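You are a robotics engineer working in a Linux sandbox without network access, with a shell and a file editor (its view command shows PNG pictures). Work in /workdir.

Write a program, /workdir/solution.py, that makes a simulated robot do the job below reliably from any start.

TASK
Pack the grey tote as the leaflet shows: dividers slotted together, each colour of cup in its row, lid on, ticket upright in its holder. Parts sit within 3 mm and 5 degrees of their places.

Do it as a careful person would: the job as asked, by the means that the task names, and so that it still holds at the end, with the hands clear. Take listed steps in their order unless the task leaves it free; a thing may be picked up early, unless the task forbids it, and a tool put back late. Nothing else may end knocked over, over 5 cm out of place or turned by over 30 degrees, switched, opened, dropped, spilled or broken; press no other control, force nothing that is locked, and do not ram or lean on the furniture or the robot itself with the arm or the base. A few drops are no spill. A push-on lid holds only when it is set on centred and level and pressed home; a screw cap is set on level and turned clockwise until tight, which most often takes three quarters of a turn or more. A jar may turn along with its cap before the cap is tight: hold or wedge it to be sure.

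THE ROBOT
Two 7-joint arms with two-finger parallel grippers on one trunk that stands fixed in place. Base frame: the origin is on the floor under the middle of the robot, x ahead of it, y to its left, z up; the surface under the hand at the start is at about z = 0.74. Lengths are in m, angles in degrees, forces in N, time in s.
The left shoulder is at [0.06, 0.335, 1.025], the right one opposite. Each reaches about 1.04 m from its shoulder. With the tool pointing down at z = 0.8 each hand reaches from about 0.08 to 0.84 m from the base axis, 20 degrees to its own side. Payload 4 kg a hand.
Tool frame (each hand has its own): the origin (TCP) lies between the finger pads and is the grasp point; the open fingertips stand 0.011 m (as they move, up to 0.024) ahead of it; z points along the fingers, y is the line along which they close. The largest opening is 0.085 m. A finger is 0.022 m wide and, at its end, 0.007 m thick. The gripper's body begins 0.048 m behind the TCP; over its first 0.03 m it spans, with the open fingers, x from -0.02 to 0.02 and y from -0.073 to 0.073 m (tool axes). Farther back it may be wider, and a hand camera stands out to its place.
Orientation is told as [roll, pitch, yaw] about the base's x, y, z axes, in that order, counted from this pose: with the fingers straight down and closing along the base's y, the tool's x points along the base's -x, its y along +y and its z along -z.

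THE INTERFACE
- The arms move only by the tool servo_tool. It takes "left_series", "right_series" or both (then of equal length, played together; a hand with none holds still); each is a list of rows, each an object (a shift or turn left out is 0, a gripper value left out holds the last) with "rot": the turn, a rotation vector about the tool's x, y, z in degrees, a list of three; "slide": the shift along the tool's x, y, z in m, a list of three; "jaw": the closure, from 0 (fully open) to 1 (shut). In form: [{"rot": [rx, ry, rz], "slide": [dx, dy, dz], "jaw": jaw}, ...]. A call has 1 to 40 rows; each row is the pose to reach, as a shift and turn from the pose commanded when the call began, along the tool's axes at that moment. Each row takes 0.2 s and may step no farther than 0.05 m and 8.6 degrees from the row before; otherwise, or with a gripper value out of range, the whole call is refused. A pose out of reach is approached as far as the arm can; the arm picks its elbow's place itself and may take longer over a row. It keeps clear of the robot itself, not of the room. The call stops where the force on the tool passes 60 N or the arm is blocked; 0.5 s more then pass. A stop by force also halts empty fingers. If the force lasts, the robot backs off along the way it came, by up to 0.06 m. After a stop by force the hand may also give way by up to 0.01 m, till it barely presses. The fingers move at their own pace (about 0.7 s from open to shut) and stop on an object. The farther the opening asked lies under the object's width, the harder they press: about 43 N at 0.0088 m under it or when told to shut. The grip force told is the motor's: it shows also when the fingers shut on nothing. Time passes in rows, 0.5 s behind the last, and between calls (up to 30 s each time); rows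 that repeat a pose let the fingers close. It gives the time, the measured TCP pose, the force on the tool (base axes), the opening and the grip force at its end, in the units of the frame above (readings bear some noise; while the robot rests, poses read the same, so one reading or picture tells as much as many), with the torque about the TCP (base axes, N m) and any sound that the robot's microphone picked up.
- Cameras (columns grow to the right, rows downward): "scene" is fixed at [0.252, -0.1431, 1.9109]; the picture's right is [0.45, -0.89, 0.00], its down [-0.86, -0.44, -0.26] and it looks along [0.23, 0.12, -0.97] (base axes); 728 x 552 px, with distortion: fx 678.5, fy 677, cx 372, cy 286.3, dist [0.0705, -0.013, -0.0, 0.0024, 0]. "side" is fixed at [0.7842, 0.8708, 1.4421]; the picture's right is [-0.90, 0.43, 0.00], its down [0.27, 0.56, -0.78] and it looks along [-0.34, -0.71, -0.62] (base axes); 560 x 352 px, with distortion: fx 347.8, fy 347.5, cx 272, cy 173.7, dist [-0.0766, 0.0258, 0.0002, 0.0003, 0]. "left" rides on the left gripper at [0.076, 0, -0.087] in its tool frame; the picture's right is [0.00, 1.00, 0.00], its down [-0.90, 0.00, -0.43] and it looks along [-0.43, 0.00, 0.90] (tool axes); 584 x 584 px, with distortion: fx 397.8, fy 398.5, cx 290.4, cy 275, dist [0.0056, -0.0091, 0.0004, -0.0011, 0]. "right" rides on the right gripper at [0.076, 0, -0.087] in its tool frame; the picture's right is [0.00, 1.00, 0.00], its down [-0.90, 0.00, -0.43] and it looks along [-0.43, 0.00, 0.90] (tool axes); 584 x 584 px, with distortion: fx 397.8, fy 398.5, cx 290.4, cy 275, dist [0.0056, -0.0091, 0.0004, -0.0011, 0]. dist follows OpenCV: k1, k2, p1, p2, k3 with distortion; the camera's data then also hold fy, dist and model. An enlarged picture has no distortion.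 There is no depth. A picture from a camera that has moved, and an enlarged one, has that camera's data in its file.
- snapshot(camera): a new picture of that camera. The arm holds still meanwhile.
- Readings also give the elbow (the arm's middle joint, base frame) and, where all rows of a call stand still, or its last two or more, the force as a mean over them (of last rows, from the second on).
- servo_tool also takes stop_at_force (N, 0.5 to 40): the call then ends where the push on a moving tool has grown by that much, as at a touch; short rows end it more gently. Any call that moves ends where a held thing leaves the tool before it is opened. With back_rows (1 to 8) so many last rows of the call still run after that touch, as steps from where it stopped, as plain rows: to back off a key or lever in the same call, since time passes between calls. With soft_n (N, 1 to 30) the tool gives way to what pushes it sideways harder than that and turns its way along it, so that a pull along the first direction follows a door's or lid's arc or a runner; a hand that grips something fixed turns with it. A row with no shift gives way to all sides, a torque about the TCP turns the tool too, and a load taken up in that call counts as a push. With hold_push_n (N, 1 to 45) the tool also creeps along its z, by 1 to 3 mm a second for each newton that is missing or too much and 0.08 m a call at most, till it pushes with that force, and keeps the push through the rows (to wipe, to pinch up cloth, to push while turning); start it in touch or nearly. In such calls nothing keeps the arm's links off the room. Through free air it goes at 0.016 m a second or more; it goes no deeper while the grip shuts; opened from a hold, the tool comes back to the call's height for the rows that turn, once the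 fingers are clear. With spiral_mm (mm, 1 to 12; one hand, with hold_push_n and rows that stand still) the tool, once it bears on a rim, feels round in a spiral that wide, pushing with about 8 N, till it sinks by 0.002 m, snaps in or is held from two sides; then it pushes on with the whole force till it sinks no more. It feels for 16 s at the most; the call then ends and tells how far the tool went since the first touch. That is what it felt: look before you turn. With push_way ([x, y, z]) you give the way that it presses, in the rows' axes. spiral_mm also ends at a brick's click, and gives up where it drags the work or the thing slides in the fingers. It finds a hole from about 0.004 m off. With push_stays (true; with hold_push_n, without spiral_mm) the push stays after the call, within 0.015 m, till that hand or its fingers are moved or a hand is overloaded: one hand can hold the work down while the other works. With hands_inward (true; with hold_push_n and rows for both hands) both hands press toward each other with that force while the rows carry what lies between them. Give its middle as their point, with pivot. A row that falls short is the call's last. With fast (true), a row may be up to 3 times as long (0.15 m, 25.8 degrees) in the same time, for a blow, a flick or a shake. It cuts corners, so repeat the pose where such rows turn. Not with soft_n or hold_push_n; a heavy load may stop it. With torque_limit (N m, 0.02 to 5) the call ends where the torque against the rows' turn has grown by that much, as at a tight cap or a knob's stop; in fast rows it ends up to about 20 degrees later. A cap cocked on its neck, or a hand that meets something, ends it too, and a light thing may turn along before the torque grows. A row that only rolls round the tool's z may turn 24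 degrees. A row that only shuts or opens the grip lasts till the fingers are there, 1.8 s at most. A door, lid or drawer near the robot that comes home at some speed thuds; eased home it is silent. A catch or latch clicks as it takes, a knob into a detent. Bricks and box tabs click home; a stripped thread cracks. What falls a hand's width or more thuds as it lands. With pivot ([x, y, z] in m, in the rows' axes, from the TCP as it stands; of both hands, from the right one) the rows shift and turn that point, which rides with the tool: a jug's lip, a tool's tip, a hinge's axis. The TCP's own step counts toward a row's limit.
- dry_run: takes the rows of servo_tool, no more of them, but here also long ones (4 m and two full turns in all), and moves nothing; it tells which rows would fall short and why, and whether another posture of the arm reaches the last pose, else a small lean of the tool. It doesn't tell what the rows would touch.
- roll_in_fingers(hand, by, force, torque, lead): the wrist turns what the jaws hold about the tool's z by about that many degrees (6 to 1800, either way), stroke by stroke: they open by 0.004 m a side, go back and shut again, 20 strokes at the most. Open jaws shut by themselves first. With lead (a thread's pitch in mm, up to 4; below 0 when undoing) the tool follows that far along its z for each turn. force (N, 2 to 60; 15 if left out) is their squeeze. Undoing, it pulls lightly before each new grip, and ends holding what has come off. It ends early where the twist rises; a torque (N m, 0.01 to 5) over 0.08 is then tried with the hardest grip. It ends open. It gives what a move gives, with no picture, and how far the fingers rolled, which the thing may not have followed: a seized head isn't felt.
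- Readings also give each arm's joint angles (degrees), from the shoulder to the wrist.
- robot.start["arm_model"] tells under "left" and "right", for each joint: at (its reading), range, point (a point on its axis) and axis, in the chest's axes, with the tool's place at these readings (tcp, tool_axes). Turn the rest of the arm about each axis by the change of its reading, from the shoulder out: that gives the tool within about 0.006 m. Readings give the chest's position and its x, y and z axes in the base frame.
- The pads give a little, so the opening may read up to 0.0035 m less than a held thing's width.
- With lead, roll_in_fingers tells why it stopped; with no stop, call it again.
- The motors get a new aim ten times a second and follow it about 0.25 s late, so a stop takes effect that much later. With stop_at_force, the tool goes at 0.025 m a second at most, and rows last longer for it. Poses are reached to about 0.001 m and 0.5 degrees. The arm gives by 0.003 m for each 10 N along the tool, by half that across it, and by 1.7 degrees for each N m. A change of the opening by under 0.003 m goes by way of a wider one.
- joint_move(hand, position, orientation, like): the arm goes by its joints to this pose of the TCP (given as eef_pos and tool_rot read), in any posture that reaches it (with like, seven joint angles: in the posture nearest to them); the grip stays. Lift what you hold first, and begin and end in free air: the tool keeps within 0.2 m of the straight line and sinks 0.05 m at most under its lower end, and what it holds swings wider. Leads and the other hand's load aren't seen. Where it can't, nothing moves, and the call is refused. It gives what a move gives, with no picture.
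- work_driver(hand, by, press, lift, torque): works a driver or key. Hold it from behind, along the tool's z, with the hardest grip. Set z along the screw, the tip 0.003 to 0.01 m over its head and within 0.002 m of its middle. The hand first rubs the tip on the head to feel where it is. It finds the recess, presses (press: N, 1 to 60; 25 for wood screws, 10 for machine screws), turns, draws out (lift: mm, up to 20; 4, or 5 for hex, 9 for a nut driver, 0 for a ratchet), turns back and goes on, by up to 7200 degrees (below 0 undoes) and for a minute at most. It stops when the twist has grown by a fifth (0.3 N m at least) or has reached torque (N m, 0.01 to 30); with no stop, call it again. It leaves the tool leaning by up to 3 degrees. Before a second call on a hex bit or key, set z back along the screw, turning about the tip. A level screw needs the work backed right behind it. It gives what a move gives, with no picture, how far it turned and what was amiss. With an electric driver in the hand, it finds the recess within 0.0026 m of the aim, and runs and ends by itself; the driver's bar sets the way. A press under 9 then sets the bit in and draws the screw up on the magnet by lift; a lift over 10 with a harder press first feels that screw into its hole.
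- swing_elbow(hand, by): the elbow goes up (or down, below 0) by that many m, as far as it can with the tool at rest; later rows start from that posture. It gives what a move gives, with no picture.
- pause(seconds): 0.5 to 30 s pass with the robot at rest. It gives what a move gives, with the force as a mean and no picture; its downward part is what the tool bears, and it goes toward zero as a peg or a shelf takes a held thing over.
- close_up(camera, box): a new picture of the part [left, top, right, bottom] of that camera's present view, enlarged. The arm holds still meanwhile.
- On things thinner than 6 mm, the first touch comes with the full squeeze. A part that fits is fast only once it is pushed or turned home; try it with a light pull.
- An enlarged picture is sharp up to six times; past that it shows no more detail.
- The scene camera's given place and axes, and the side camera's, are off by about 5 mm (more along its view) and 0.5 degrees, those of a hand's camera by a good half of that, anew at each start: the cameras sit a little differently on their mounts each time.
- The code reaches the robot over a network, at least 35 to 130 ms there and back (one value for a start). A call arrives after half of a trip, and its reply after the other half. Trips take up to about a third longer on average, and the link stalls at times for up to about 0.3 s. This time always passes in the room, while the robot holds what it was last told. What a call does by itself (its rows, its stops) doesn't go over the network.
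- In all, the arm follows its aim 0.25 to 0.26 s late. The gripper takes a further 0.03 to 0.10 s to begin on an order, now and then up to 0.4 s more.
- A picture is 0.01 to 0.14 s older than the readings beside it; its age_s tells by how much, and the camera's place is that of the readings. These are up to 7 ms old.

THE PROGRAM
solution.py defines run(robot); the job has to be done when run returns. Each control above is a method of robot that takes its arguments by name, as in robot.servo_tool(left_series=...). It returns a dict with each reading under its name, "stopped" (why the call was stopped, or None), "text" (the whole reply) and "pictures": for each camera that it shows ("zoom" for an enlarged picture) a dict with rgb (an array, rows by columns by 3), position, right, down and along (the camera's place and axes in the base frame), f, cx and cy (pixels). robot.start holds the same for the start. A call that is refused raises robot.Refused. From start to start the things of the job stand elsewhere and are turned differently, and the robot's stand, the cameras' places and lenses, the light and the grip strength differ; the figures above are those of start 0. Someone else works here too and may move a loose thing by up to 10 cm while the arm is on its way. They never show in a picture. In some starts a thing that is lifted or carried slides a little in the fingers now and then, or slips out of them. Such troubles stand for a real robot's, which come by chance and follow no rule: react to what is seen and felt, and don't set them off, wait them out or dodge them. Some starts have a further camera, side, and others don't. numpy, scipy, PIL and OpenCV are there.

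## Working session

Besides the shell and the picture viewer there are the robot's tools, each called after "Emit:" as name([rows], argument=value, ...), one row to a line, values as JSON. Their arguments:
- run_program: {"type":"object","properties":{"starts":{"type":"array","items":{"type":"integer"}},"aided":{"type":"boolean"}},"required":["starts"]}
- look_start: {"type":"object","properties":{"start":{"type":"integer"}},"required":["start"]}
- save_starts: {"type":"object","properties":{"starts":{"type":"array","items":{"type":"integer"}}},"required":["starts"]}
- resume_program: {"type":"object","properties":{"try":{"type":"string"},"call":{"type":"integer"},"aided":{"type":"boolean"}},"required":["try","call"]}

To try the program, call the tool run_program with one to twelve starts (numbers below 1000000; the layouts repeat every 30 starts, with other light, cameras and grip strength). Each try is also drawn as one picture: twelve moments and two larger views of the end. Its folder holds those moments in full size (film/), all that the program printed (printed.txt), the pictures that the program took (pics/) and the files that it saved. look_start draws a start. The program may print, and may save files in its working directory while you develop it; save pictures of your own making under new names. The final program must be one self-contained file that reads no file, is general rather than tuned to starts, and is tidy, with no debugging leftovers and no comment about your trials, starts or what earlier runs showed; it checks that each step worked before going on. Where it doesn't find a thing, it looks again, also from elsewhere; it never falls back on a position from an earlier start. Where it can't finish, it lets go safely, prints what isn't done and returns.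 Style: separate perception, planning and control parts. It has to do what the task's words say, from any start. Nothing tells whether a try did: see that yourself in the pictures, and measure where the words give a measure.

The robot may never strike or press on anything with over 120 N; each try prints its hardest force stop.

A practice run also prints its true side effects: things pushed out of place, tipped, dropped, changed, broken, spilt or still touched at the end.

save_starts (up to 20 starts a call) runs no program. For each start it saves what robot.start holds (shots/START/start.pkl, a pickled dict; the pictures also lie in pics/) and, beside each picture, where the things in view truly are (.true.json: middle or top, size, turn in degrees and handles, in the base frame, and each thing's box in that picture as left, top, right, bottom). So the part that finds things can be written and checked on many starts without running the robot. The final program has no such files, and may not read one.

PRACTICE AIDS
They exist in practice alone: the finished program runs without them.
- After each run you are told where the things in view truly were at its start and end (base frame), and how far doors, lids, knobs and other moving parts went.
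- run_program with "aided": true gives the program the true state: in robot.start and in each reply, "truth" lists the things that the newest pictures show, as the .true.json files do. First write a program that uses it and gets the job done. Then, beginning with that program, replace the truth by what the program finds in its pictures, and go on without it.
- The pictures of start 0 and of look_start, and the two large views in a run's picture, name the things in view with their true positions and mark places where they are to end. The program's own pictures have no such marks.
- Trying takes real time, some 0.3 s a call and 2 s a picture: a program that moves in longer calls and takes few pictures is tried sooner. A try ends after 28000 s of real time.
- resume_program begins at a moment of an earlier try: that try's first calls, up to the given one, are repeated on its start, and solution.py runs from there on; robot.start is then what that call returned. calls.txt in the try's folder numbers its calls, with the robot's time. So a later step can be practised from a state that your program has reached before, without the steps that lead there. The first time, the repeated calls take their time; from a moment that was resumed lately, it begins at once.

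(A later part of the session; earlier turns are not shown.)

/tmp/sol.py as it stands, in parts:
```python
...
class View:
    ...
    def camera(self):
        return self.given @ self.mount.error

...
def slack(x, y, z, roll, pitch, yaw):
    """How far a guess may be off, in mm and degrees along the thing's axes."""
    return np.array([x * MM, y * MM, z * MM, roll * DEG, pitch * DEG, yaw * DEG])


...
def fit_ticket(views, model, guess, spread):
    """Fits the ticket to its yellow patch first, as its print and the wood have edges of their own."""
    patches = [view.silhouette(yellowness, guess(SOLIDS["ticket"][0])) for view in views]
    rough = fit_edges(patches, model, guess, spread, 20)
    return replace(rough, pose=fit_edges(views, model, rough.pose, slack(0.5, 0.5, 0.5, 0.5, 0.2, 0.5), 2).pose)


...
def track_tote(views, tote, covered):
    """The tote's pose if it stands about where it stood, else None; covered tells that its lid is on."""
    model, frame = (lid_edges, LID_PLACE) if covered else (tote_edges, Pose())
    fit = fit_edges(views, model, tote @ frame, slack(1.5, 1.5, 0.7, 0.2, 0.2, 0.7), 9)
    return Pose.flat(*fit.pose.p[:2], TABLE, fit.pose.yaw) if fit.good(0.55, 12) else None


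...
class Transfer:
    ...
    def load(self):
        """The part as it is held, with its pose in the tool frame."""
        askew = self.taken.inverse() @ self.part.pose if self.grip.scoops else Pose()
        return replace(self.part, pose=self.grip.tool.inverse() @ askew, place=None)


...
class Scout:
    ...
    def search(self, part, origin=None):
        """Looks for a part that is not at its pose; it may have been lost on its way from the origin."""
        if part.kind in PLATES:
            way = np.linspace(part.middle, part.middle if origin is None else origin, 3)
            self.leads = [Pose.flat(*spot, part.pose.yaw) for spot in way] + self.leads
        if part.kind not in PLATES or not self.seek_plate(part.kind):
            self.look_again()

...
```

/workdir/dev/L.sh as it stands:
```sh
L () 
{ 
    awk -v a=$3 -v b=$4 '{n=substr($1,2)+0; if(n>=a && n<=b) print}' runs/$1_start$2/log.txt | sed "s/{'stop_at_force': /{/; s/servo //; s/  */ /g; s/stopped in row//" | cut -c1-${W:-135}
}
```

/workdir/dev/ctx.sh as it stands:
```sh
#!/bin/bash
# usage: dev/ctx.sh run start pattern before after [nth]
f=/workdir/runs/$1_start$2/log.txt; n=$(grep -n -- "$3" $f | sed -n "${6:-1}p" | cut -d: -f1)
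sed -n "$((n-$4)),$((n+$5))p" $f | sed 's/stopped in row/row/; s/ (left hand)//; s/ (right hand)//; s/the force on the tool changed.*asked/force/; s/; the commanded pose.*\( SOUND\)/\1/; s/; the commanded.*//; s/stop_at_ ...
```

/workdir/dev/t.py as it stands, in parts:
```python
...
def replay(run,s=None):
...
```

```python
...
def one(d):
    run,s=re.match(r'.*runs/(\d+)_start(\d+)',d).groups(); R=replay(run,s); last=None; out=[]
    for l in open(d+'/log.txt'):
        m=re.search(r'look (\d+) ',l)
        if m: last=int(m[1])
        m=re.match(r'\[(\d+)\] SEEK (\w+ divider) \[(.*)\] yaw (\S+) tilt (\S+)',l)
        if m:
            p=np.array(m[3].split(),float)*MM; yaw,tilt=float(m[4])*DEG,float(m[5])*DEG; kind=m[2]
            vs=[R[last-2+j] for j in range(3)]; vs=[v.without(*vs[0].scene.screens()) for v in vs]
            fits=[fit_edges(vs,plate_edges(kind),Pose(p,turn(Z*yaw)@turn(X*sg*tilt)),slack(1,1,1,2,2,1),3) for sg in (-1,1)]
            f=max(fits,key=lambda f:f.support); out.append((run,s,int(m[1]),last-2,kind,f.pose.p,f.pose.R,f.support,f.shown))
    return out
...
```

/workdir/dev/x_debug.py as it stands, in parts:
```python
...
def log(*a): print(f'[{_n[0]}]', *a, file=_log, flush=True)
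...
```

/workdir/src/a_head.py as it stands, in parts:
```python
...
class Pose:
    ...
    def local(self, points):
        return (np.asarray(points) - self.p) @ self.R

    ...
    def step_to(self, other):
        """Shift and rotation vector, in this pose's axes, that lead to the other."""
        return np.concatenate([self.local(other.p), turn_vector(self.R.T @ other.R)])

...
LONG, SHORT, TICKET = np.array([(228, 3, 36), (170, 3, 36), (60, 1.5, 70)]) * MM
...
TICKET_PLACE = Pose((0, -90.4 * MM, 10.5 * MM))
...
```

```bash
cd /workdir && cat src/b_view.py; cat dev/t.py
```

```text
# =============================================================== perception
# ---------------------------------------------------------------- pictures


class Mount:
    """How a hand's camera truly sits, against its given place."""

    SLACK = np.array([3 * MM] * 3 + [0.35 * DEG] * 3)

    def __init__(self):
        self.error = Pose()
        self.known = False


class View:
    """A picture of a hand's camera, with its geometry."""

    def __init__(self, picture, mount, opening, sunk=0.0):
        """sunk tells how far the fingertips are hidden inside what they hold."""
        self.paint(picture["rgb"])
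        left, _, right = np.linalg.svd(np.stack([picture[axis] for axis in ("right", "down", "along")], 1))
        self.given = Pose(picture["position"], left @ right)
        self.mount = mount
        self.focal = np.array([picture["f"], picture.get("fy", picture["f"])])
        self.centre = np.array([picture["cx"], picture["cy"]])
        self.lens = picture.get("dist", np.zeros(5))
        self.free = np.zeros(self.rgb.shape[:2], np.float32)
        self.free[3:-3, 3:-3] = 1
        tool = self.given @ CAMERA.inverse()
        for part in hand_parts(opening)[:11]:
            self.cover(tool(np.minimum(part, (1, 1, fingertip(opening) - sunk))), 5 if mount.known else 14)

    def paint(self, rgb):
        self.rgb = cv2.GaussianBlur(rgb.astype(np.float32), (0, 0), 0.7)
        self.slopes = [cv2.Sobel(self.rgb, -1, *order, scale=1 / 8) for order in ((1, 0), (0, 1))]

    @property
    def camera(self):
        return self.given @ self.mount.error

    def project(self, points):
        local = self.camera.local(points)
        x, y = np.moveaxis(np.clip(local[..., :2] / np.maximum(local[..., 2:], 1e-3), -2, 2), -1, 0)
        k1, k2, p1, p2, k3 = self.lens
        r2 = np.minimum(x * x + y * y, 1.5)
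        scale = 1 + r2 * (k1 + r2 * (k2 + r2 * k3))
        bent = (x * scale + 2 * p1 * x * y + p2 * (r2 + 2 * x * x),
                y * scale + 2 * p2 * x * y + p1 * (r2 + 2 * y * y))
        return np.stack(bent, -1) * self.focal + self.centre

    def hull(self, points):
        """Pixels round the image of a convex thing, and which of its points they are."""
        pixels = self.project(points).astype(np.float32)
        order = cv2.convexHull(pixels, returnPoints=False).ravel()
        return pixels[order], order

    def cover(self, points, margin=3):
        """Marks the image of a convex thing as hiding what lies behind it."""
        outline = np.round(self.hull(points)[0]).astype(np.int32)
        cv2.fillConvexPoly(self.free, outline, 0)
        cv2.polylines(self.free, [outline], True, 0, 2 * margin)

    def without(self, *things):
        """A copy of this view in which these convex things are covered."""
        other = copy.copy(self)
        other.free = self.free.copy()
        for points in things:
            other.cover(points)
        return other

    def blurred(self, width):
        """A copy of this view whose edges are felt from farther away."""
        other = copy.copy(self)
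        other.paint(cv2.GaussianBlur(self.rgb, (0, 0), width) * width)
        return other

    def silhouette(self, feature, points):
        """A copy of this view that shows only a convex patch of some colour, the one near these points."""
        near, drawn = np.zeros((2,) + self.free.shape, np.uint8)
        cv2.fillConvexPoly(near, np.round(self.hull(points)[0]).astype(np.int32), 1)
        count, labels = cv2.connectedComponents(cv2.morphologyEx(
            (feature(self.rgb) > 0.5).astype(np.uint8), cv2.MORPH_OPEN, np.ones((3, 3))))
        sizes = np.bincount(labels[near > 0], minlength=count) * (np.arange(count) > 0)
        if sizes.max() > 30:
            cv2.fillConvexPoly(drawn, cv2.convexHull(np.argwhere(labels == sizes.argmax())[:, ::-1].astype(np.int32)), 100)
        other = copy.copy(self)
        other.paint(np.dstack([drawn] * 3))
        return other

    @staticmethod
    def sample(image, pixels):
        grid = pixels.reshape(len(pixels), -1, 2).astype(np.float32)
        return cv2.remap(image, grid, None, cv2.INTER_LINEAR).reshape(pixels.shape[:-1] + image.shape[2:])

    def shows(self, pixels):
        return self.sample(self.free, pixels) > 0.99

    def colours(self, points):
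        """Colours at those of the points that the picture shows."""
        pixels = self.project(points)
        return self.sample(self.rgb, pixels)[self.shows(pixels)]

    def edge_strength(self, pixels, normals, bright):
        """How clearly an edge with these normals runs through the pixels.

        Where bright is not 0, it tells on which side the edge must be lighter.
        """
        gx, gy = (self.sample(slope, pixels) for slope in self.slopes)
        nx, ny = normals[..., :1], normals[..., 1:]
        across, along = gx * nx + gy * ny, gy * nx - gx * ny
        strength = np.where(bright == 0, norm(across) / np.sqrt(3), across.mean(-1) * bright)
        return strength - 0.5 * norm(along) / np.sqrt(3)


# ------------------------------------------------------------- edge models
# A model lists the edges that a view shows of a thing, in the thing's frame:
# an array of (point, tangent, way to the lighter side or 0) for each sample.


def line(start, end, bright=(0, 0, 0), spacing=4 * MM, trim=2 * MM):
    start, end = np.array(start, float), np.array(end, float)
    length = norm(end - start)
    along = np.linspace(trim, length - trim, max(3, int(length / spacing)))
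    way = (end - start) / length
    return np.stack(np.broadcast_arrays(start + along[:, None] * way, way, np.array(bright, float)), 1)


def ring(radius, height, bright=0, count=36):
    out = circle(1, 0, count)
    return np.stack([out * radius + Z * height, np.cross(Z, out), out * bright], 1)


def rectangle(size, height, bright=0, **style):
    """The four sides of a level rectangle, each with its outward direction."""
    for out, along in ((X, Y), (-X, Y), (Y, X), (-Y, X)):
        middle, half = out * size / 2 + Z * height, along * size / 2
        yield out, line(middle - half, middle + half, -out * bright, **style)


def outline(view, pose, points, count=56):
    """Edge samples round the image of a convex thing."""
    pixels, order = view.hull(pose(points))
    loop = points[np.append(order, order[0])]
    lengths = norm(np.roll(pixels, -1, 0) - pixels) + 1e-6
    ends = np.cumsum(lengths)
    at = (np.arange(count) + 0.5) / count * ends[-1]
    index = np.searchsorted(ends, at)
    sides = loop[index + 1] - loop[index]
    share = (ends[index] - at) / lengths[index]
    return np.stack([loop[index + 1] - sides * share[:, None], unit(sides), np.zeros((count, 3))], 1)


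def rim_edges(size, eye):
    """Top edges of a box that stand out against what lies below."""
    return [edges for out, edges in rectangle(size, size[2], trim=6 * MM) if out @ eye < abs(out) @ size / 2]


def tote_edges(view, pose):
    """The rim is rounded, so its outline shows a little under its top."""
    eye = pose.local(view.camera.p)
    edges = []
    for out, outer in rectangle(TOTE, TOTE[2] - MM, 1, trim=6 * MM):
        edges.append(outer if out @ eye < abs(out) @ TOTE / 2 else outer[::4])
    return np.concatenate(edges)


def lid_edges(view, pose):
    edges = rim_edges(LID, pose.local(view.camera.p))
    handle = outline(view, pose, corners(*block(HANDLE, LID[2])))
    return np.concatenate(edges + [handle])


def strip_edges(size):
    """Model of a divider seen from above: its top face is a light strip between the chamfered corners."""
    x, y, z = size[0] / 2 - CHAMFER, size[1] / 2, size[2]
    edges = np.concatenate(
        [line((-x, side * y, z), (x, side * y, z), -side * Y) for side in (-1, 1)]
        + [line((side * x, -0.4 * MM, z), (side * x, 0.4 * MM, z), -side * X, trim=0) for side in (-1, 1)])
    return lambda view, pose: edges


def plate_edges(kind):
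    return lambda view, pose: outline(view, pose, SOLIDS[kind][0], 90)


ticket_edges = plate_edges("ticket")


def ticket_top_edges(view, pose):
    """The edges of the ticket that stand out over the lid."""
    edges = outline(view, pose, SOLIDS["ticket"][0], 150)
    return edges[edges[:, 0, 2] > 0.052]


CUP_RIM, CUP_LIP = ring(CUP_RADIUS, CUP_HEIGHT), ring(CUP_BORE, CUP_HEIGHT, 1)


def cup_edges(view, pose):
    edges, eye = outline(view, pose, CUP_POINTS), pose.local(view.camera.p)
    if eye[2] - CUP_HEIGHT < 0.3 * norm(eye):
        return edges
    near = CUP_RIM[:, 0, :2] @ eye[:2] > CUP_RADIUS ** 2
    return np.concatenate([edges, CUP_RIM[near], CUP_LIP])


def cup_rim_edges(view, pose):
    return np.concatenate([CUP_RIM, CUP_LIP])


# ------------------------------------------------------------ fitting edges


def place_edges(view, pose, model):
    """A model's samples as points, pixels, image normals and lighter sides."""
    edges = model(view, pose)
    points = pose(edges[:, 0])
    pixels, ahead, aside = view.project(points + 1e-4 * np.stack([0 * points, *(
        edges[:, k] @ pose.R.T for k in (1, 2))]))
    normals = unit(ahead - pixels) @ [[0, 1], [-1, 0]]
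    return points, pixels, normals, np.sign(((aside - pixels) * normals).sum(1))


def match_edges(view, pose, model, reach):
    """Seeks the picture's edge within reach (pixels) of each sample shown.

    Gives the samples that found one (in the thing's frame), where they found
    it, their normals, and how many samples were shown.
    """
    points, pixels, normals, bright = place_edges(view, pose, model)
    shown = view.shows(pixels)
    if not shown.any():
        return np.zeros((0, 3)), np.zeros((0, 2)), np.zeros((0, 2)), 0
    points, pixels, normals, bright = points[shown], pixels[shown], normals[shown], bright[shown]
    offsets = np.arange(-np.ceil(reach) - 1, np.ceil(reach) + 1.1, 0.5)
    probes = pixels[:, None] + normals[:, None] * offsets[:, None]
    strength = view.edge_strength(probes, normals[:, None], bright[:, None])
    before, here, after = strength[:, :-4], strength[:, 2:-2], strength[:, 4:]
    peaks = (here >= strength[:, 1:-3]) & (here > strength[:, 3:-1]) & (here > 2.0)
    merit = np.sqrt(np.abs(here)) * peaks * np.exp(-0.7 * (offsets[2:-2] / reach) ** 2)
    best = np.arange(len(points)), merit.argmax(1)
    bend = np.minimum(before[best] - 2 * here[best] + after[best], -1e-6)
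    offset = offsets[2:-2][best[1]] + np.clip(0.5 * (before[best] - after[best]) / bend, -0.5, 0.5)
    found = merit[best] > 0
    return pose.local(points[found]), (pixels + normals * offset[:, None])[found], normals[found], shown.sum()


@dataclass
class Fit:
    pose: Pose
    support: float
    shown: int
    doubt: np.ndarray

    def good(self, support=0.6, shown=30):
        return self.support >= support and self.shown >= shown


def slack(x, y, z, roll, pitch, yaw):
    """How far a guess may be off, in mm and degrees along the thing's axes."""
    return np.array([x * MM, y * MM, z * MM, roll * DEG, pitch * DEG, yaw * DEG])


def fit_edges(views, model, guess, spread, reach=8.0, mounts=()):
    """Moves a model until its edges lie on those of the pictures.

    The given mounts are adjusted along with the pose. Very close pictures show
    more than the model holds, so their pixels are counted in coarser grains.
    """
    pose = guess
    grains = [np.clip(0.16 / norm(guess(model(view, guess)[:, 0]) - view.camera.p).min(), 1, 2.2) for view in views]
    sigma = np.concatenate([spread] + [Mount.SLACK] * len(mounts))
    reaches = [reach * 0.6 ** k for k in range(8) if reach * 0.6 ** k > 2] + [2.0, 1.5]
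    for span in reaches:
        matches = [match_edges(view, pose, model, span * grain) for view, grain in zip(views, grains)]
        for _ in range(4):
            rows, errors = [], []
            for view, grain, (local, seen, normals, _) in zip(views, grains, matches):
                points, camera, normals = pose(local), view.camera, normals / grain
                rays = camera.local(points)
                pull = normals * view.focal / rays[:, 2:]
                pull = np.column_stack([pull, -(pull * rays[:, :2]).sum(1) / rays[:, 2]])
                own = pull @ camera.R.T @ pose.R
                moves = np.hstack([pull, np.cross(rays, pull)])
                rows.append(np.hstack([own, np.cross(local, own)] + [-moves * (view.mount is m) for m in mounts]))
                errors.append(((view.project(points) - seen) * normals).sum(1))
            rows, errors = np.vstack(rows), np.concatenate(errors)
            weights = 1 / (1 + (3 * errors / span) ** 2) ** 2 / (span / 1.5) ** 2
            drift = np.concatenate([guess.step_to(pose)] + [Pose().step_to(m.error) for m in mounts])
            stiffness = rows.T * weights @ rows + np.diag(sigma ** -2.0)
            step = -np.linalg.solve(stiffness, rows.T @ (weights * errors) + drift / sigma ** 2)
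            pose = pose @ Pose.of(step[:6])
            for k, mount in enumerate(mounts, 1):
                mount.error = mount.error @ Pose.of(step[6 * k:6 * k + 6])
    shown = sum(match[3] for match in matches)
    support = (np.abs(errors) < 0.8).sum() / max(shown, 1)
    return Fit(pose, support, shown, np.sqrt(np.diag(np.linalg.inv(stiffness))))


def scan(views, model, pose, shifts):
    """How well a model's edges are borne out at each of these small shifts."""
    total, count = np.zeros(len(shifts)), np.zeros(len(shifts))
    for view in views:
        points, pixels, normals, bright = place_edges(view, pose, model)
        middle = points.mean(0)
        probes = pixels + (view.project(middle + shifts) - view.project(middle))[:, None]
        strength = np.maximum(view.edge_strength(probes, normals, bright), 0)
        shown = view.shows(probes)
        total += (strength / (strength + 5) * shown).sum(1)
        count += shown.sum(1)
    return total / (count + 15)


def level_shifts(span, step):
    ticks = np.arange(-span, span + step / 2, step)
    return np.array([(x, y, 0) for x in ticks for y in ticks])
"""helpers for offline tests of the src parts"""
import sys, glob, json, os, re, time
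sys.path.insert(0,'/workdir/dev')
import numpy as np, cv2
from util import loadpic, truth, mont
src=''.join(open(f).read() for f in sorted(glob.glob('/workdir/src/*.py')))
open('/tmp/sol.py','w').write(src); sys.path.insert(0,'/tmp')
import importlib, sol
from sol import *
np.set_printoptions(precision=2,suppress=True,linewidth=160)
def mkview(png,mount=None,opening=0.085):
    v=View(loadpic(png),mount or Mount(),opening); v.name=png; return v
def draw(view,items=(),mask=True,scale=1):
    im=np.clip(view.rgb[:,:,::-1]*1.2,0,255).astype(np.uint8).copy()
    if mask: im[view.free<.5,2]=np.minimum(im[view.free<.5,2].astype(int)+50,255)
    im=cv2.resize(im,None,fx=scale,fy=scale,interpolation=cv2.INTER_CUBIC)
    for it in items:
        pose,model=it[:2]; col=it[2] if len(it)>2 else (0,0,255)
        for u,v in (place_edges(view,pose,model)[1]+.5)*scale-.5:
            if 0<=u<im.shape[1]-1 and 0<=v<im.shape[0]-1: im[int(round(v)),int(round(u))]=col
    return im
def survey(s,run='010'):
    d=f'/workdir/runs/{run}_start{s}/pics'; ml,mr=Mount(),Mount()
    return [mkview(f,ml) for f in sorted(glob.glob(d+'/*_left.png'))[1:3]]+[mkview(f,mr) for f in sorted(glob.glob(d+'/*_right.png'))[1:5]]
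def true_tote(s):
    t=[t for t in truth(s%30) if 'tote' in t['name']][0]
    return Pose.flat(*t['centre'][:2],0.74,t['yaw']*DEG)@Pose((0,.0035,0))
def show(p): return f"{np.round(p.p*1000,1)} yaw {p.yaw/DEG:.2f} tilt {p.tilt/DEG:.2f}"
import pickle
def runviews(run,s):
    d=f'/workdir/runs/{run}_start{s}'; data=pickle.load(open(d+'/data.pkl','rb')); fs=[f for f in sorted(glob.glob(d+'/pics/*.png')) if '/000_' not in f]
    ms={'left':Mount(),'right':Mount()}; out=[]
    for f,e in zip(fs,data):
        v=mkview(f,ms[e['side']],e['opening']); v.tag=e['tag']; v.side=e['side']; v.tool=Pose(e['p'],e['R']); v.exact=Pose(e['pos'],e['axes']); v.opening=e['opening']; out.append(v)
    return out,ms
def mstep(m): return np.round(Pose().step_to(m.error)*[1e3,1e3,1e3,57.3,57.3,57.3],2)
def P(t): return t and Pose(*t)
def replay(run,s=None):
    d=glob.glob(f'/workdir/runs/{run}_start{s if s is not None else "*"}')[0]; data=pickle.load(open(d+'/data.pkl','rb')); fs=[f for f in sorted(glob.glob(d+'/pics/*.png'),key=lambda f:int(os.path.basename(f).split('_')[0])) if '/000_' not in f]
    class L:
        def __len__(s): return len(data)
        def __getitem__(s,i):
            if isinstance(i,slice): return [s[k] for k in range(len(data))[i]]
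            e=data[i]; m=Mount(); m.error=Pose(*e['mount']); m.known=e['known']
            if not m.known:
                k=[q for q in data if q['side']==e['side'] and q['known']]
                if k: m.error=Pose(*k[0]['mount'])
            v=View(loadpic(fs[i]),m,e['opening'],e['sunk']); v.name=fs[i]; v.tag=e['tag']; v.side=e['side']; v.tool=Pose(e['p'],e['R']); v.opening=e['opening']; sc=e['scene']
            v.scene=Scene(P(sc['tote']),P(sc['leaflet']),[Part(k,P(p),c) for k,p,c in sc['loose']],[Part(k,P(p),c,P(q)) for k,p,c,q in sc['packed']],border=sc['border'])
            v.load=e['load'] and Part(e['load'][0],Pose(*e['load'][1:])); return v
    return L()
def sheet(ims,cols=4,scale=1,out='v/a.png'):
    ims=[cv2.resize(i,None,fx=scale,fy=scale,interpolation=cv2.INTER_AREA if scale<1 else cv2.INTER_CUBIC) for i in ims]; ims+=[0*ims[0]]*(-len(ims)%cols)
    cv2.imwrite('/workdir/'+out,np.vstack([np.hstack(ims[i:i+cols]) for i in range(0,len(ims),cols)]))
```

```bash
cd /workdir && ls start0/pics shots | head -20; cat start0/pics/000_scene.json | head -c 600; echo; python3 -c "
import json,glob
f=glob.glob('shots/0/pics/*scene*.true.json') or glob.glob('shots/0/*.true.json')
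print(f)
for t in json.load(open(f[0])):
    print(t if isinstance(t,str) else {k:v for k,v in t.items() if k!='box'})
" | cut -c1-250 | head -40; grep -v "^\[" runs/026_start126/printed.txt | tail -5; tail -5 runs/026_start126/calls.txt
```

```text
shots:
0
1
10
11
12
13
14
15
16
17
18
19
2
20
21
22
23
24
25
{"position": [0.252, -0.1431, 1.9109], "right": [0.4517, -0.8922, 0.0], "down": [-0.8626, -0.4368, -0.2553], "along": [0.2277, 0.1153, -0.9669], "f": 678.5, "cx": 372.0, "cy": 286.3, "fy": 677.0, "dist": [0.0705, -0.013, -0.0, 0.0024, 0], "model": "radial", "age_s": 0.084}
['shots/0/pics/000_scene.true.json']
time_s
things
a long divider: the long divider does not go in
the ticket: no arm can bring a ticket to its place
the ticket: no arm can bring a ticket to its place
The tote is packed.
846 1358.5 s snapshot
847 1361.8 s servo_tool
848 1361.9 s snapshot
849 1363.7 s swing_elbow
850 1367.9 s servo_tool
```

```bash
cd /workdir && . dev/L.sh; W=150 L 026 126 660 850 | grep -v "look_again/sweep" | sed 's/ J \[[^]]*\] L[0-9]*//' | grep -E "look|PACKED|THREAD|LOWER|TAKE|TOTE|saf|\{|REGROUP" | cut -c1-120
```

```text
[661] look 94 r pack/fill/slide_ticket_in/look_at_tote
[661] TOTE [694.5 -50.5 740. ] yaw 78.7 tilt 0.0
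[666] r 2 {3.5} [786. -76. 867.5] w1.7 el16 F [ 0.1 -0.8 0.2] 
[666] LOWER left -1.2
[667] r 4 {3.5} [784.6 -77.5 856.9] w1.7 el18 F [ 0.2 0.2 -1. ] 
[671] r 4 {3.5} [780.6 -75.8 850.2] w1.7 el19 F [-0.5 0.3 0.7] 
[672] r 7 {5} [781.5 -75.6 829.3] w1.7 el17 F [-2.4 0.5 -0.3] 
[672] THREAD True left -0.9
[673] r 1 {4} [781.5 -76.3 830.3] w1.7 el18 F [-1.5 0.8 -0.5] 
[678] look 95 r pack/sits/inspect/close_views
[680] look 96 r pack/sits/inspect/close_views
[680] TOTE [694.7 -50.7 740. ] yaw 78.8 tilt 0.0
[680] PACKED ticket [ 0. -0.4 -1.9 2.2 0.1 -0.1]
[680] TAKE ticket [783.8 -68.3 748.6] yaw 78.8 tilt 2.2 right c3.2 x10 free 14 pitch 38
[682] look 97 r pack/fill/take/close_views
[684] look 98 r pack/fill/take/close_views
[686] look 99 r pack/fill/take
[689] r 2 {6} [784.9 -77.3 827.5] w13.7 el16 F [0.8 0.1 1.4] 
[689] LOWER left -0.4
[693] look 100 r pack/fill/slide_ticket_in/look_at_tote
[693] TOTE [697.6 -51.2 740. ] yaw 78.8 tilt 0.0
[698] r 2 {3.5} [787.9 -78.2 867.6] w1.9 el17 F [ 0.2 -0.3 0.2] 
[698] LOWER left -0.4
[699] r 4 {3.5} [787.4 -78.7 855.2] w1.9 el16 F [ 0.1 -0.6 0.3] 
[706] r 4 {3.5} [785. -78.6 851.8] w1.9 el15 F [-1. -0.2 2.3] 
[707] r 7 {5} [784.9 -78.1 851.1] w1.9 el17 F [-0.5 0.1 0.2] STOP  3 (right hand): the force on the tool changed 
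[713] r 4 {3.5} [784.8 -77.7 852.5] w1.9 el17 F [0.5 1.1 0. ] STOP  4 (right hand): the force on the tool changed
[720] r 4 {3.5} [784.2 -80.1 851.1] w1.9 el17 F [-0.9 0.5 0.7] STOP  4 (right hand): the force on the tool change
[722] r 4 {3.5} [786.2 -77.6 853. ] w1.9 el17 F [ 0.4 -0.5 1.9] STOP  4 (right hand): the force on the tool chang
[729] r 4 {3.5} [784.2 -80.7 850.9] w1.9 el16 F [-0.7 0.3 0.5] STOP  4 (right hand): the force on the tool change
[732] r 4 {3.5} [784.2 -77.2 845.4] w1.9 el17 F [-1.1 1.4 -0.5] 
[733] r 6 {5} [785. -77. 829.] w1.9 el18 F [-1.6 0.3 0.1] 
[733] THREAD True left -0.5
[734] r 1 {4} [784.1 -78.3 831.2] w1.9 el17 F [ 0.7 2. -0.9] 
[739] look 101 r pack/sits/inspect/close_views
[741] look 102 r pack/sits/inspect/close_views
[741] TOTE [698.2 -52.4 740. ] yaw 78.8 tilt 0.0
[741] PACKED ticket [ 0.5 -0.4 -2.9 2.4 -0.2 -0.1]
[759] TOTE [698.4 -51.6 740. ] yaw 78.7 tilt 0.0
[759] REGROUP no arm can bring a ticket to its place
[761] look 111 r pack/sits/inspect/close_views
[763] look 112 r pack/sits/inspect/close_views
[763] TOTE [698.3 -52.6 740. ] yaw 78.7 tilt 0.0
[763] PACKED ticket [ 0.7 -0.3 -2.3 2.4 0.1 -0.2]
[763] TAKE ticket [787.4 -69.8 748.2] yaw 78.4 tilt 2.4 right c3.3 x10 free 14 pitch 38
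[765] look 113 r pack/fill/take/close_views
[767] look 114 r pack/fill/take/close_views
[769] look 115 r pack/fill/take
[771] r 2 {6} [788. -80.8 827.6] w13.8 el55 F [ 0.2 -0.1 1.3] 
[771] LOWER left -0.6
[775] look 116 r pack/fill/slide_ticket_in/look_at_tote
[775] TOTE [699.1 -52.3 740. ] yaw 78.6 tilt 0.0
[778] r 2 {3.5} [787.4 -80.5 868.2] w1.5 el56 F [-0.3 -0.8 0.4] 
[778] LOWER left 0.2
[779] r 5 {3.5} [788.9 -80.6 856.3] w1.5 el58 F [ 0. -0.1 0.5] 
[786] r 5 {3.5} [786.3 -79.7 852. ] w1.5 el57 F [-1.9 -0.4 1.1] STOP  5 (right hand): the force on the tool chang
[793] r 5 {3.5} [785.2 -80. 852. ] w1.5 el55 F [-0.2 -0.8 1.3] STOP  5 (right hand): the force on the tool change
[800] r 4 {3.5} [785.6 -80.5 851.9] w1.5 el56 F [-0.9 0.8 1.3] STOP  4 (right hand): the force on the tool change
[807] r 4 {3.5} [785.7 -79.5 851.4] w1.5 el57 F [-0.9 0.7 0.9] STOP  4 (right hand): the force on the tool change
[814] r 4 {3.5} [785.2 -82. 846. ] w1.5 el56 F [-2.1 0.6 1.1] 
[815] r 6 {5} [784.3 -83.1 830.8] w1.5 el55 F [-1.7 0.4 2.2] 
[815] THREAD True left 1.3
[816] r 1 {4} [784.8 -81.6 830.5] w1.5 el56 F [-0.6 -0.4 0.6] 
[822] look 117 r pack/sits/inspect/close_views
[824] look 118 r pack/sits/inspect/close_views
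[824] TOTE [699.6 -52.7 740. ] yaw 78.8 tilt 0.0
[824] PACKED ticket [ 1.2 -0.3 -3. 1.1 0.5 -0.1]
[844] TOTE [700.7 -53.1 740. ] yaw 78.7 tilt 0.0
[844] REGROUP no arm can bring a ticket to its place
[846] look 127 r pack/sits/inspect/close_views
[848] look 128 r pack/sits/inspect/close_views
[848] TOTE [699.5 -52.7 740. ] yaw 78.7 tilt 0.0
[848] PACKED ticket [ 0.6 0.1 1. -0.1 0.6 0.3]
```

```bash
cd /workdir && W=150 dev/ctx.sh 026 126 "REGROUP the long" 32 50
```

```text
[63] MEASURE long divider [568.8 266.2 747.8] yaw 88.8 tilt 0.0 shift [ 0.7  0.3 -0.1]
[64] s l 14  [569.8 261.2 854.6] w12.1 el3 F [-0.4  0.5  0.2]  
[65]    look 23 l pack/fill/take
[65] MEASURE long divider [568.9 266.  747.8] yaw 88.8 tilt 0.0 shift [ 0.1 -0.1  0. ]
[66] s l 5  [567.9 289.6 815.1] w12.1 el3 F [ 0.  -0.5  0.2]  
[67] s l 1  [569.  289.5 814.8] w12.1 el3 F [ 0.1  0.9 -0.5]  
[68] s l 1  [568.3 291.8 813.6] w12.1 el4 F [ 0.4 -0.3  0.2]  
[69] s l 1  [569.9 291.8 814. ] w12.1 el4 F [0.1 0.4 0.5]  
[70] s l 2 {'saf': 6} [569.6 291.3 785. ] w12.1 el4 F [ 0.6  0.1 -0.4]  
[70] LOWER left 0.7
[71] s l 1  [569.5 291.3 784.8] w12.1 el4 F [0.  0.1 0.2]  
[72] s l 1  [569.3 292.7 785.2] w12.1 el4 F [ 0.5 -0.3 -0.3]  
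[73] s l 1  [569.3 291.2 784.8] w12.1 el4 F [-1.2 -0.1 -0.4]  
[74] s l 1  [569.3 291.3 784.7] w12.1 el4 F [-0.1 -0.1  0. ]  
[75] s l 1  [569.3 291.5 783.4] w12.1 el4 F [ 0.4 -0.9  0.1]  
[76] s l 1  [569.7 290.1 783.7] w12.1 el4 F [ 0.9 -0.4 -0.8]  
[77] s l 1  [569.6 289.9 783.7] w3.0 el4 F [0.5 0.3 1. ]  
[77] GRIP 3.0
[78] s l 7  [568.8 290.3 866.4] w3.0 el5 F [-1.  -0.1 -0.1]  
[79] s l 10  [657.4 -43.2 866.6] w3.0 el9 F [-0.1  0.6 -1. ]  
[80]    look 24 l pack/fill/slot_divider/bring
[80] TOTE [684.4 -43.8 740. ] yaw 79.2 tilt 0.0
[81] s l 4  [661.9 -14.2 842.7] w3.0 el10 F [-0.4  0.2  0.5]  
[82] s l 1  [661.9 -14.3 842.9] w3.0 el10 F [ 0.6 -0.5  0. ]  
[83] s l 1  [660.9 -13.7 843.9] w3.0 el8 F [ 0.4 -0.3 -0.5]  
[84] s l 1  [660.8 -13.7 845. ] w3.0 el8 F [ 0.  -0.3  0.3]  
[85] s l 1  [661.  -14.5 844.9] w3.0 el8 F [-0.2 -0.1 -0.1]  
[86] s l 1  [660.9 -14.4 844.6] w3.0 el8 F [ 0.7  0.7 -0.5]  
[87] s l 1  [661.8 -13.2 844.5] w3.0 el8 F [-0.3  0.   0.1]  
[88] s l 4 {'saf': 15} [662.4 -14.3 817.5] w3.4 el7 F [-1.1  0.2  0.9] STOP row 3: the force on the tool changed by as much as w 
[88] LOWER left 39.0
[89] s l 31 {'hold_push_n': 10} [663.6 -15.4 817.2] w2.8 el7 F [-0.8  1.4 10.4]  
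[89] REGROUP the long divider does not go in
[90] s l 8  [662.9 -14.5 896.2] w2.8 el9 F [-0.4  0.1 -0.9]  
[91] s l 10  [570.2 292.9 859.8] w2.8 el5 F [-0.5 -0.8 -0.9]  
[92] s l 5  [567.8 292.2 806.1] w2.8 el5 F [ 0.2 -0.1  0.6]  
[93] s l 1  [567.8 292.2 806. ] w2.8 el5 F [-0.3 -0.8  0.1]  
[94] s l 1  [568.2 290.8 808.3] w2.8 el5 F [-0.6  0.4  0.4]  
[95] s l 1  [568.9 289.9 809.5] w2.8 el5 F [0.2 0.3 0.2]  
[96] s l 1  [568.3 291.  809.5] w2.8 el5 F [0.8 1.  0.3]  
[97] s l 1  [569.8 291.2 810.6] w2.8 el4 F [-0.8  0.  -0.5]  
[98] s l 2 {'saf': 10} [569.2 289.8 783.1] w2.8 el5 F [ 0.4 -1.1  2.2]  
[98] LOWER left 0.3
[99] s l 1  [568.6 289.7 781.9] w11.9 el5 F [ 1.2 -0.1  0.2]  
[100] s l 6  [569.  289.9 854.7] w11.9 el4 F [-0.2 -0.7 -0.2]  
[100] TAKE long divider [568.8 264.6 746.7] yaw 88.9 tilt 0.4 left c2.8 x3 free 12 pitch 10
[101] s l 14  [515.  271.6 961.3] w11.9 el4 F [-1.1  0.7 -0.3]  
[102]    look 25 l pack/fill/take/close_views
[102] MEASURE long divider [569.4 265.6 747.9] yaw 89.2 tilt 0.0 shift [0.5 1.  1.2]
[103] s l 15  [569.4 240.1 856.1] w11.9 el8 F [-0.9  0.6  0.2]  
[104]    look 26 l pack/fill/take
[104] MEASURE long divider [569.2 265.5 748. ] yaw 89.1 tilt 0.0 shift [-0.2 -0.1  0.1]
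[105] s l 5  [568.3 269.4 815.6] w11.9 el9 F [ 0.5 -0.6  0.7]  
[106] s l 1  [568.5 268.2 815.8] w11.9 el8 F [ 0.  -0.2  0.1]  
[107] s l 2 {'saf': 6} [569.2 268.7 784.7] w11.9 el9 F [ 0.4 -0.6 -0.4]  
[107] LOWER left -1.3
[108] s l 1  [569.  268.7 785.8] w11.9 el9 F [-0.7  0.7  0.2]  
[109] s l 1  [569.  268.7 785.8] w2.8 el9 F [-0.5  0.3 -0.3]  
[109] GRIP 2.8
[110] s l 7  [569.4 268.5 869.3] w2.8 el9 F [0.1 0.6 0.6]  
[111] s l 10  [651.4 -58.6 868.7] w2.8 el12 F [-0.3  0.  -0.3]  
[112]    look 27 l pack/fill/slot_divider/bring
[112] TOTE [682.  -42.3 740. ] yaw 78.9 tilt 0.0
[113] s l 4  [654.6 -32.3 847. ] w2.8 el12 F [-0.2  0.  -0.2]  
[114] s l 1  [654.6 -32.3 847.3] w2.8 el12 F [0.8 0.  0. ]  
[115] s l 1  [654.6 -33.4 845.8] w2.8 el10 F [ 0.2 -0.7  0.3]  
[116] s l 4 {'saf': 15} [654.4 -34.2 781.7] w2.8 el12 F [-0.1 -0.4  1.6]  
[116] LOWER left 1.7
[117] s l 6 {'hold_push_n': 15} [654.8 -35.  781.4] w2.8 el13 F [-3.3  3.1 15.8]  
[118] s l 1  [654.7 -35.  781.5] w2.8 el12 F [ 1.2 -1.4  5.1]  
[118] PRESS 781.4
[119] s l 1  [654.3 -34.8 781.3] w12.1 el12 F [0.6 1.2 0.7]  
[120] s l 7  [654.5 -34.5 851.1] w12.1 el12 F [0.9 0.  0.3]  
[121] s l 15  [565.1   0.9 940.7] w12.1 el8 F [-0.4 -1.3  0.2]  
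[122]    look 28 l pack/sits/inspect
[122] TOTE [684.1 -43.5 740. ] yaw 78.9 tilt 0.0
[122] PACKED long divider [-0.   0.  -0.4 -0.   0.1 -0. ]
[122] STEP a long divider t=307 cpu=34
[122] TAKE long divider [594.7 265.3 747.5] yaw 88.8 tilt 0.0 right c1.7 x8 free 12 pitch 30
[123] s l 16  [436.8 256.8 967.2] w12.1 el1 F [ 1.1 -0.8  0.2]  
[124] s l 16  [311.1 514.8 993.8] w12.1 el1 F [ 0.8  0.1 -0.1]  
[125] s l 4  [ 280.9  578.1 1002.7] w12.1 el3 F [ 0.4  0.2 -1.3]  
[126] s r 16  [491.6 134.8 958.5] w85.0 el0 F [0.5 0.6 0.3]  
```

```bash
cd /workdir && grep -n "REGROUP\|TAKE\|MEASURE\|GRIP" runs/026_start0/log.txt | grep -B4 -A8 "missed\|no longer" | cut -d: -f2- | sed 's/^[0-9]*-//' | cut -c1-130; echo ======; W=140 dev/ctx.sh 026 127 "REGROUP the fingers" 16 16
```

```text
[447] GRIP 9.3
[458] TAKE white cup [ 856.3 -349.4  740. ] yaw 0.0 tilt 0.0 right c2.4 x2 free 0 pitch 16
[460] MEASURE white cup [ 855.5 -350.4  740. ] yaw 0.0 tilt 0.0 shift [-0.8 -1.  -0. ]
[463] GRIP 16.9
[463] REGROUP the fingers missed the white cup
[465] TAKE white cup [ 855.5 -350.4  740. ] yaw 0.0 tilt 0.0 right c3.5 x2 free 0 pitch 16
[485] REGROUP the white cup is no longer where it was
[485] TAKE white cup [ 779.3 -294.4  740.1] yaw -0.0 tilt 0.0 right c1.8 x2 free 0 pitch 16
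[488] MEASURE white cup [ 778.6 -294.1  740. ] yaw -0.0 tilt 0.0 shift [-0.7  0.4 -0.1]
[496] GRIP 5.9
[496] REGROUP the fingers missed the white cup
[498] TAKE white cup [ 778.6 -294.1  740. ] yaw -0.0 tilt 0.0 right c2.7 x1 free 0 pitch 8
[500] MEASURE white cup [ 778.7 -294.8  740. ] yaw -0.0 tilt 0.0 shift [ 0.1 -0.7 -0. ]
[503] GRIP 8.3
[515] TAKE lid [669.  420.5 747.8] yaw 28.2 tilt 0.2 left c0.5 x0 free 34 pitch -0
[522] MEASURE lid [669.6 421.1 747.6] yaw 28.1 tilt 0.3 shift [ 0.5  0.6 -0.2]
[525] MEASURE lid [669.4 421.3 747.6] yaw 28.2 tilt 0.1 shift [-0.2  0.2 -0. ]
[529] GRIP 14.1
[544] TAKE ticket [385.1 255.5 748.3] yaw 90.7 tilt 0.0 left c1.0 x0 free 14 pitch -0
======
[309] TAKE blue cup [579.7 -21.9 744. ] yaw -90.1 tilt 0.0 right c2.3 x-2 free 0 pitch -16
[310] s l 16  [340.9 460.6 970.4] w0.0 el2 F [ 1.   0.5 -0.8]  
[311] s l 4  [279.3 580.5 997.9] w0.0 el5 F [-0.6 -0.4  0.6]  
[312] s r 16  [ 513.1 -128.4  894. ] w0.0 el9 F [0.5 0.2 0.2]  
[313] s r 7  [575.4 -19.7 855.6] w0.0 el17 F [ 1.  -1.5  0.6]  
[314]    look 56 r pack/fill/take
[314] MEASURE blue cup [580.  -21.4 744. ] yaw -90.1 tilt 0.0 shift [0.4 0.5 0. ]
[315] s r 3  [576.6 -19.9 821.3] w0.0 el17 F [ 0.1  0.1 -0.8]  
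[316] s r 1  [577.5 -20.2 821.6] w0.0 el16 F [-1.3  0.8 -0.6]  
[317] s r 1  [578.6 -20.  822.2] w0.0 el17 F [0.3 1.3 0.1]  
[318] s r 1  [579.  -20.3 821.7] w0.0 el16 F [ 0.2  1.1 -0.8]  
[319] s r 2 {'saf': 6} [578.7 -20.1 783.7] w0.0 el17 F [0.3 0.  0.2]  
[319] LOWER left 0.0
[320] s r 1  [578.6 -20.1 784.4] w5.8 el16 F [0.  0.6 2.1]  
[320] GRIP 5.8
[320] SETBACK take the fingers missed the blue cup
[320] REGROUP the fingers missed the blue cup
[321] s r 1  [578.5 -20.2 783.5] w0.1 el16 F [ 0.   0.4 -0.2]  
[322] s r 7  [578.6 -20.3 856.3] w0.1 el17 F [ 0.3 -0.8 -0.6]  
[323]    look 57 r pack/sits/inspect
[323] TOTE [522.4  67.  740. ] yaw -90.1 tilt 0.0
[323] PACKED blue cup [ 1.2 -0.2 -0.   0.   0.   0. ]
[323] STEP a green cup t=767 cpu=59
[323] TAKE green cup [ 587.5 -288.8  748. ] yaw 0.0 tilt 0.0 right c1.4 x1 free 0 pitch 8
[324] s r 16  [ 582.7 -159.5  854.4] w0.1 el1 F [ 0.6  0.1 -0.3]  
[325] s r 15  [ 588.4 -288.3  854.9] w0.1 el16 F [ 0.8  0.  -0.1]  
[326]    look 58 r pack/fill/take
[326] MEASURE green cup [ 586.8 -288.9  748. ] yaw 0.0 tilt 0.0 shift [-0.6 -0.1  0. ]
[327] s r 3  [ 587.6 -289.2  824.5] w0.1 el16 F [ 0.4  0.3 -0.2]  
[328] s r 1  [ 587.8 -289.2  825. ] w0.1 el16 F [-0.9  0.5 -0.9]  
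[329] s r 1  [ 587.7 -288.1  825.4] w0.1 el16 F [0.  0.5 0.3]  
[330] s r 1  [ 586.7 -288.1  825.3] w0.1 el16 F [-0.9  0.  -0.2]  
[331] s r 2 {'saf': 6} [ 586.  -287.3  785.8] w0.1 el16 F [ 0.3 -0.3 -0.9]  
```

```bash
cd /workdir && python3 - <<'E'
import re,glob,collections
d=collections.defaultdict(list)
for f in glob.glob('runs/02[0-6]_*/log.txt')+glob.glob('runs/01[6-9]_*/log.txt'):
    cur=None
    for l in open(f):
        m=re.search(r'TAKE (\w+) cup .*tilt (\S+).* free (\d+) pitch (-?\d+)',l)
        if 'TAKE' in l: cur=m and (int(m[3]),abs(int(m[4])))
        m=re.search(r'GRIP (\S+)',l)
        if m and cur: d[cur].append(float(m[1])); cur=None
import numpy as np
for k in sorted(d): print(k,len(d[k]),np.percentile(d[k],[0,2,10,50,90,98,100]).round(1))
E
grep -B3 -A12 "TAKE blue cup \[579.7" runs/026_start127/log.txt | head -3 | cut -c1-150; W=140 dev/ctx.sh 026 127 "TAKE blue cup \[579.7" 22 0
```

```text
(0, 0) 11 [ 9.   9.   9.1  9.6 10.2 10.3 10.3]
(0, 8) 32 [ 7.1  7.3  7.4  8.4  9.2 10.  10.4]
(0, 16) 9 [ 5.8  5.8  5.9  7.9 10.2 15.6 16.9]
(60, 33) 4 [45.1 45.1 45.2 45.4 45.6 45.7 45.7]
(60, 45) 3 [44.1 44.1 44.1 44.1 45.1 45.3 45.3]
(60, 57) 1 [43.8 43.8 43.8 43.8 43.8 43.8 43.8]
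(60, 110) 3 [43.9 43.9 43.9 43.9 43.9 43.9 43.9]
[309]    look 55 l pack/sits/inspect
[309] TOTE [521.2  67.1 740. ] yaw -90.1 tilt 0.0
[309] PACKED blue cup [ 1.9  0.6 -0.   0.   0.   0. ]
[295] s l 3  [629.5 308.1 825.5] w0.1 el5 F [1.2 0.1 0.3]  
[296] s l 1  [629.6 308.2 825.7] w0.1 el5 F [-0.7 -0.2  0. ]  
[297] s l 1  [629.6 309.5 825.8] w0.1 el5 F [0.1 0.6 0.4]  
[298] s l 2 {'saf': 6} [630.4 309.1 784.7] w0.1 el5 F [ 0.1 -0.1 -0.8]  
[298] LOWER left -1.6
[299] s l 1  [630.3 309.  785.2] w0.1 el5 F [ 0.  -0.1  0.1]  
[300] s l 1  [630.3 309.  785.5] w7.1 el5 F [-0.5  0.2  0.5]  
[300] GRIP 7.1
[301] s l 7  [631.1 310.5 868.6] w7.2 el5 F [ 0.7 -0.4 -0.8]  
[302] s l 10  [582.8 -18.7 869.1] w7.2 el4 F [-0.2  0.1 -0.2]  
[303]    look 54 l pack/fill/stand_cup/bring
[303] TOTE [521.2  67.  740. ] yaw -90.1 tilt 0.0
[303] HELD [ 1.  -0.1 -0.4 -0.2 -0.6  0. ]
[304] s l 2  [579.3 -18.7 845.2] w7.2 el4 F [ 0.  -1.1 -1. ]  
[305] s l 1  [579.2 -20.7 845.1] w7.4 el4 F [0.4 0.  0.3]  
[306] s l 4 {'saf': 4} [578.7 -20.3 783.1] w7.4 el5 F [ 0.   0.  -0.8]  
[306] LOWER left -0.6
[307] s l 1  [578.8 -20.3 783.4] w0.0 el5 F [ 0.  -0.5  0.5]  
[308] s l 7  [577.8 -19.9 855.5] w0.0 el3 F [-1.5  0.3 -0.2]  
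[309]    look 55 l pack/sits/inspect
[309] TOTE [521.2  67.1 740. ] yaw -90.1 tilt 0.0
[309] PACKED blue cup [ 1.9  0.6 -0.   0.   0.   0. ]
[309] TAKE blue cup [579.7 -21.9 744. ] yaw -90.1 tilt 0.0 right c2.3 x-2 free 0 pitch -16
```

```bash
cd /workdir && cat dev/ed.py && cat > dev/t_ticket.py <<'E'
from t import *
K=np.array([1e3,1e3,1e3,57.3,57.3,57.3])
for d in sorted(glob.glob('/workdir/runs/02[16]_*')+glob.glob('/workdir/runs/018_*')):
    run,s=re.search(r'(\d+)_start(\d+)',d).groups()
    data=pickle.load(open(d+'/data.pkl','rb')); R=replay(run,s)
    idx=[i for i in range(len(data)-1) if 'inspect/close_views' in data[i]['tag'] and 'inspect/close_views' in data[i+1]['tag'] and any(p[0]=='ticket' for p in data[i]['scene']['packed'])]
    last=-9
    for i in idx[:4]:
        if i==last+1: continue
        last=i
        vs=R[i:i+2]; tote=track_tote(vs[-1:],vs[0].scene.tote,True) or vs[0].scene.tote; place=tote@TICKET_PLACE
        a=fit_ticket(vs,ticket_top_edges,place,slack(2,1,8,3,3,1)); b=fit_ticket(vs,ticket_top_edges,place,slack(2,1,.3,3,3,1))
        top=Z*TICKET[2]
        eyes=[np.round(np.degrees(np.arctan2(*(place.local(v.camera.p)-top)[1:]))) for v in vs]
        print(run,s,eyes,np.round(place.step_to(a.pose)*K,1),round(a.support,2),np.round(place.step_to(b.pose)*K,1),round(b.support,2))
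E
cd dev && python3 t_ticket.py | sed 's/np.float64//g; s/  */ /g'
```

```text
def sub(f,a,b):
    import glob
    f=glob.glob(f'/workdir/src/{f}_*.py')[0] if len(f)==1 else f
    s=open(f).read(); assert s.count(a)==1,(f,a,s.count(a)); open(f,'w').write(s.replace(a,b))
def between(f,a,b,new):
    """replace from the start of a up to (not including) b"""
    import glob
    f=glob.glob(f'/workdir/src/{f}_*.py')[0] if len(f)==1 else f
    s=open(f).read(); assert s.count(a)==1,(f,a,s.count(a)); i=s.index(a); k=s.index(b,i+1) if b else len(s); open(f,'w').write(s[:i]+new+s[k:])
018 123 [(-31.0), (26.0)] [-0. -0.4 -0.5 0.7 -0.6 0.2] 0.86 [-0. -0.4 -0.5 0.7 -0.5 0.2] 0.84
018 123 [(-32.0), (26.0)] [-0.7 -0.4 -0.6 1. -0.6 0.2] 0.77 [-0.8 -0.3 -0.6 1. -0.5 0.2] 0.77
018 123 [(-32.0), (26.0)] [ 0. -0.4 -0.3 0.9 -0.6 0.2] 0.84 [ 0. -0.4 -0.3 0.9 -0.5 0.2] 0.84
018 125 [(-31.0), (26.0)] [-0.9 0.1 1.3 -0. 1.5 -0.2] 0.79 [ 0.7 -0.3 0.2 -0. -0.3 -0.3] 0.51
018 129 [(-31.0), (25.0)] [-0.6 -0.2 0.3 -0.1 0.3 -0.1] 0.81 [-0.6 -0.2 0.3 -0.1 0.3 0. ] 0.82
018 130 [(31.0), (-26.0)] [ 0.5 -0.3 0.3 0.4 -0.1 0. ] 0.83 [ 0.5 -0.3 0.3 0.4 -0.1 0. ] 0.83
018 132 [(30.0), (-24.0)] [ 0.5 0.3 -0.4 -1.4 -0.6 -0.2] 0.81 [ 0.5 0.3 -0.4 -1.4 -0.5 -0.2] 0.81
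021 133 [(-32.0), (26.0)] [-0.8 -0.2 -1.8 2. 0. 0.3] 0.87 [-0.9 -0.2 -1.8 2. 0. 0.3] 0.87
021 133 [(-15.0), (26.0)] [-0.3 0.2 -1.9 0.3 -0.2 0.1] 0.89 [-0. 0.2 0.2 0.7 -0.2 0.1] 0.51
021 134 [(-14.0), (26.0)] [ 0.6 0.1 -1.1 0.8 0.6 -0. ] 0.88 [-1. 0.1 0. 1.1 2.8 0.6] 0.64
021 135 [(33.0), (-27.0)] [-0. -0.2 -0.8 0.2 0.1 -0. ] 0.82 [ 1.8 -0.1 -0.6 0.3 -1.5 -0.7] 0.55
021 144 [(-32.0), (27.0)] [ 1.2 -0.3 0.2 0.2 -0.3 -0. ] 0.82 [ 1.1 -0.3 0.1 0.2 -0.3 -0. ] 0.83
021 152 [(-31.0), (25.0)] [-1.6 -0.3 0.3 0.2 0.8 0.3] 0.76 [-1.8 -0.2 0. 0.1 1. 0.6] 0.78
021 161 [(-32.0), (26.0)] [-0.6 0.4 -0.6 -0.1 -0.2 0.1] 0.79 [-0.6 0.3 -0.6 -0.1 -0.2 0.1] 0.79
026 0 [(31.0), (-26.0)] [-0.6 -0.2 -1.7 3. 0. 0.2] 0.86 [-0.5 -0.2 -1.7 3. 0. 0.2] 0.86
026 0 [(31.0), (-26.0)] [ 0.1 -0.1 -1.6 0.6 -0.1 0.2] 0.87 [ 0.4 -0.4 -0. 1. -0.1 0.2] 0.87
026 126 [(32.0), (2.0)] [ 0. -0.4 -1.9 2.2 0.1 -0.1] 0.46 [ 0.4 -0.1 0.8 1. -0. 0.1] 0.42
026 126 [(32.0), (2.0)] [ 0.5 -0.4 -2.9 2.4 -0.2 -0.1] 0.48 [ 0.2 -0.1 0.8 0.6 -0.6 -0.1] 0.42
026 126 [(32.0), (0.0)] [ 0.7 -0.3 -2.3 2.4 0.1 -0.2] 0.47 [ 0.5 -0. 0.9 0.9 -0.4 -0.1] 0.41
026 126 [(32.0), (2.0)] [ 1.2 -0.3 -3. 1.1 0.5 -0.1] 0.49 [ 1.1 -0. 0.3 -0.4 0.4 0.2] 0.43
026 127 [(-31.0), (25.0)] [-0.5 0.2 0.3 -0.4 0.2 0. ] 0.8 [-0.5 0.2 0.3 -0.4 0.2 0. ] 0.8
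026 4 [(-30.0), (25.0)] [ 0.3 -0.1 -2.7 -0.7 -0. 0.2] 0.54 [ 0.2 -0.2 -0.7 0.2 -0.2 0.2] 0.51
026 4 [(-31.0), (26.0)] [-0.6 -0.3 -1.4 0.1 0.3 0.2] 0.56 [-0.2 -0.4 0. 0.8 0.2 0.1] 0.43
```

```bash
cd /workdir && ls runs/026_start4/film; python3 -c "
import cv2
im=cv2.imread('runs/026_start4/film.png'); print(im.shape)"
```

```text
00_0s.png
01_44s.png
02_77s.png
03_135s.png
04_191s.png
05_268s.png
06_340s.png
07_478s.png
08_667s.png
09_874s.png
10_970s.png
11_1103s.png
(1000, 1280, 3)
```

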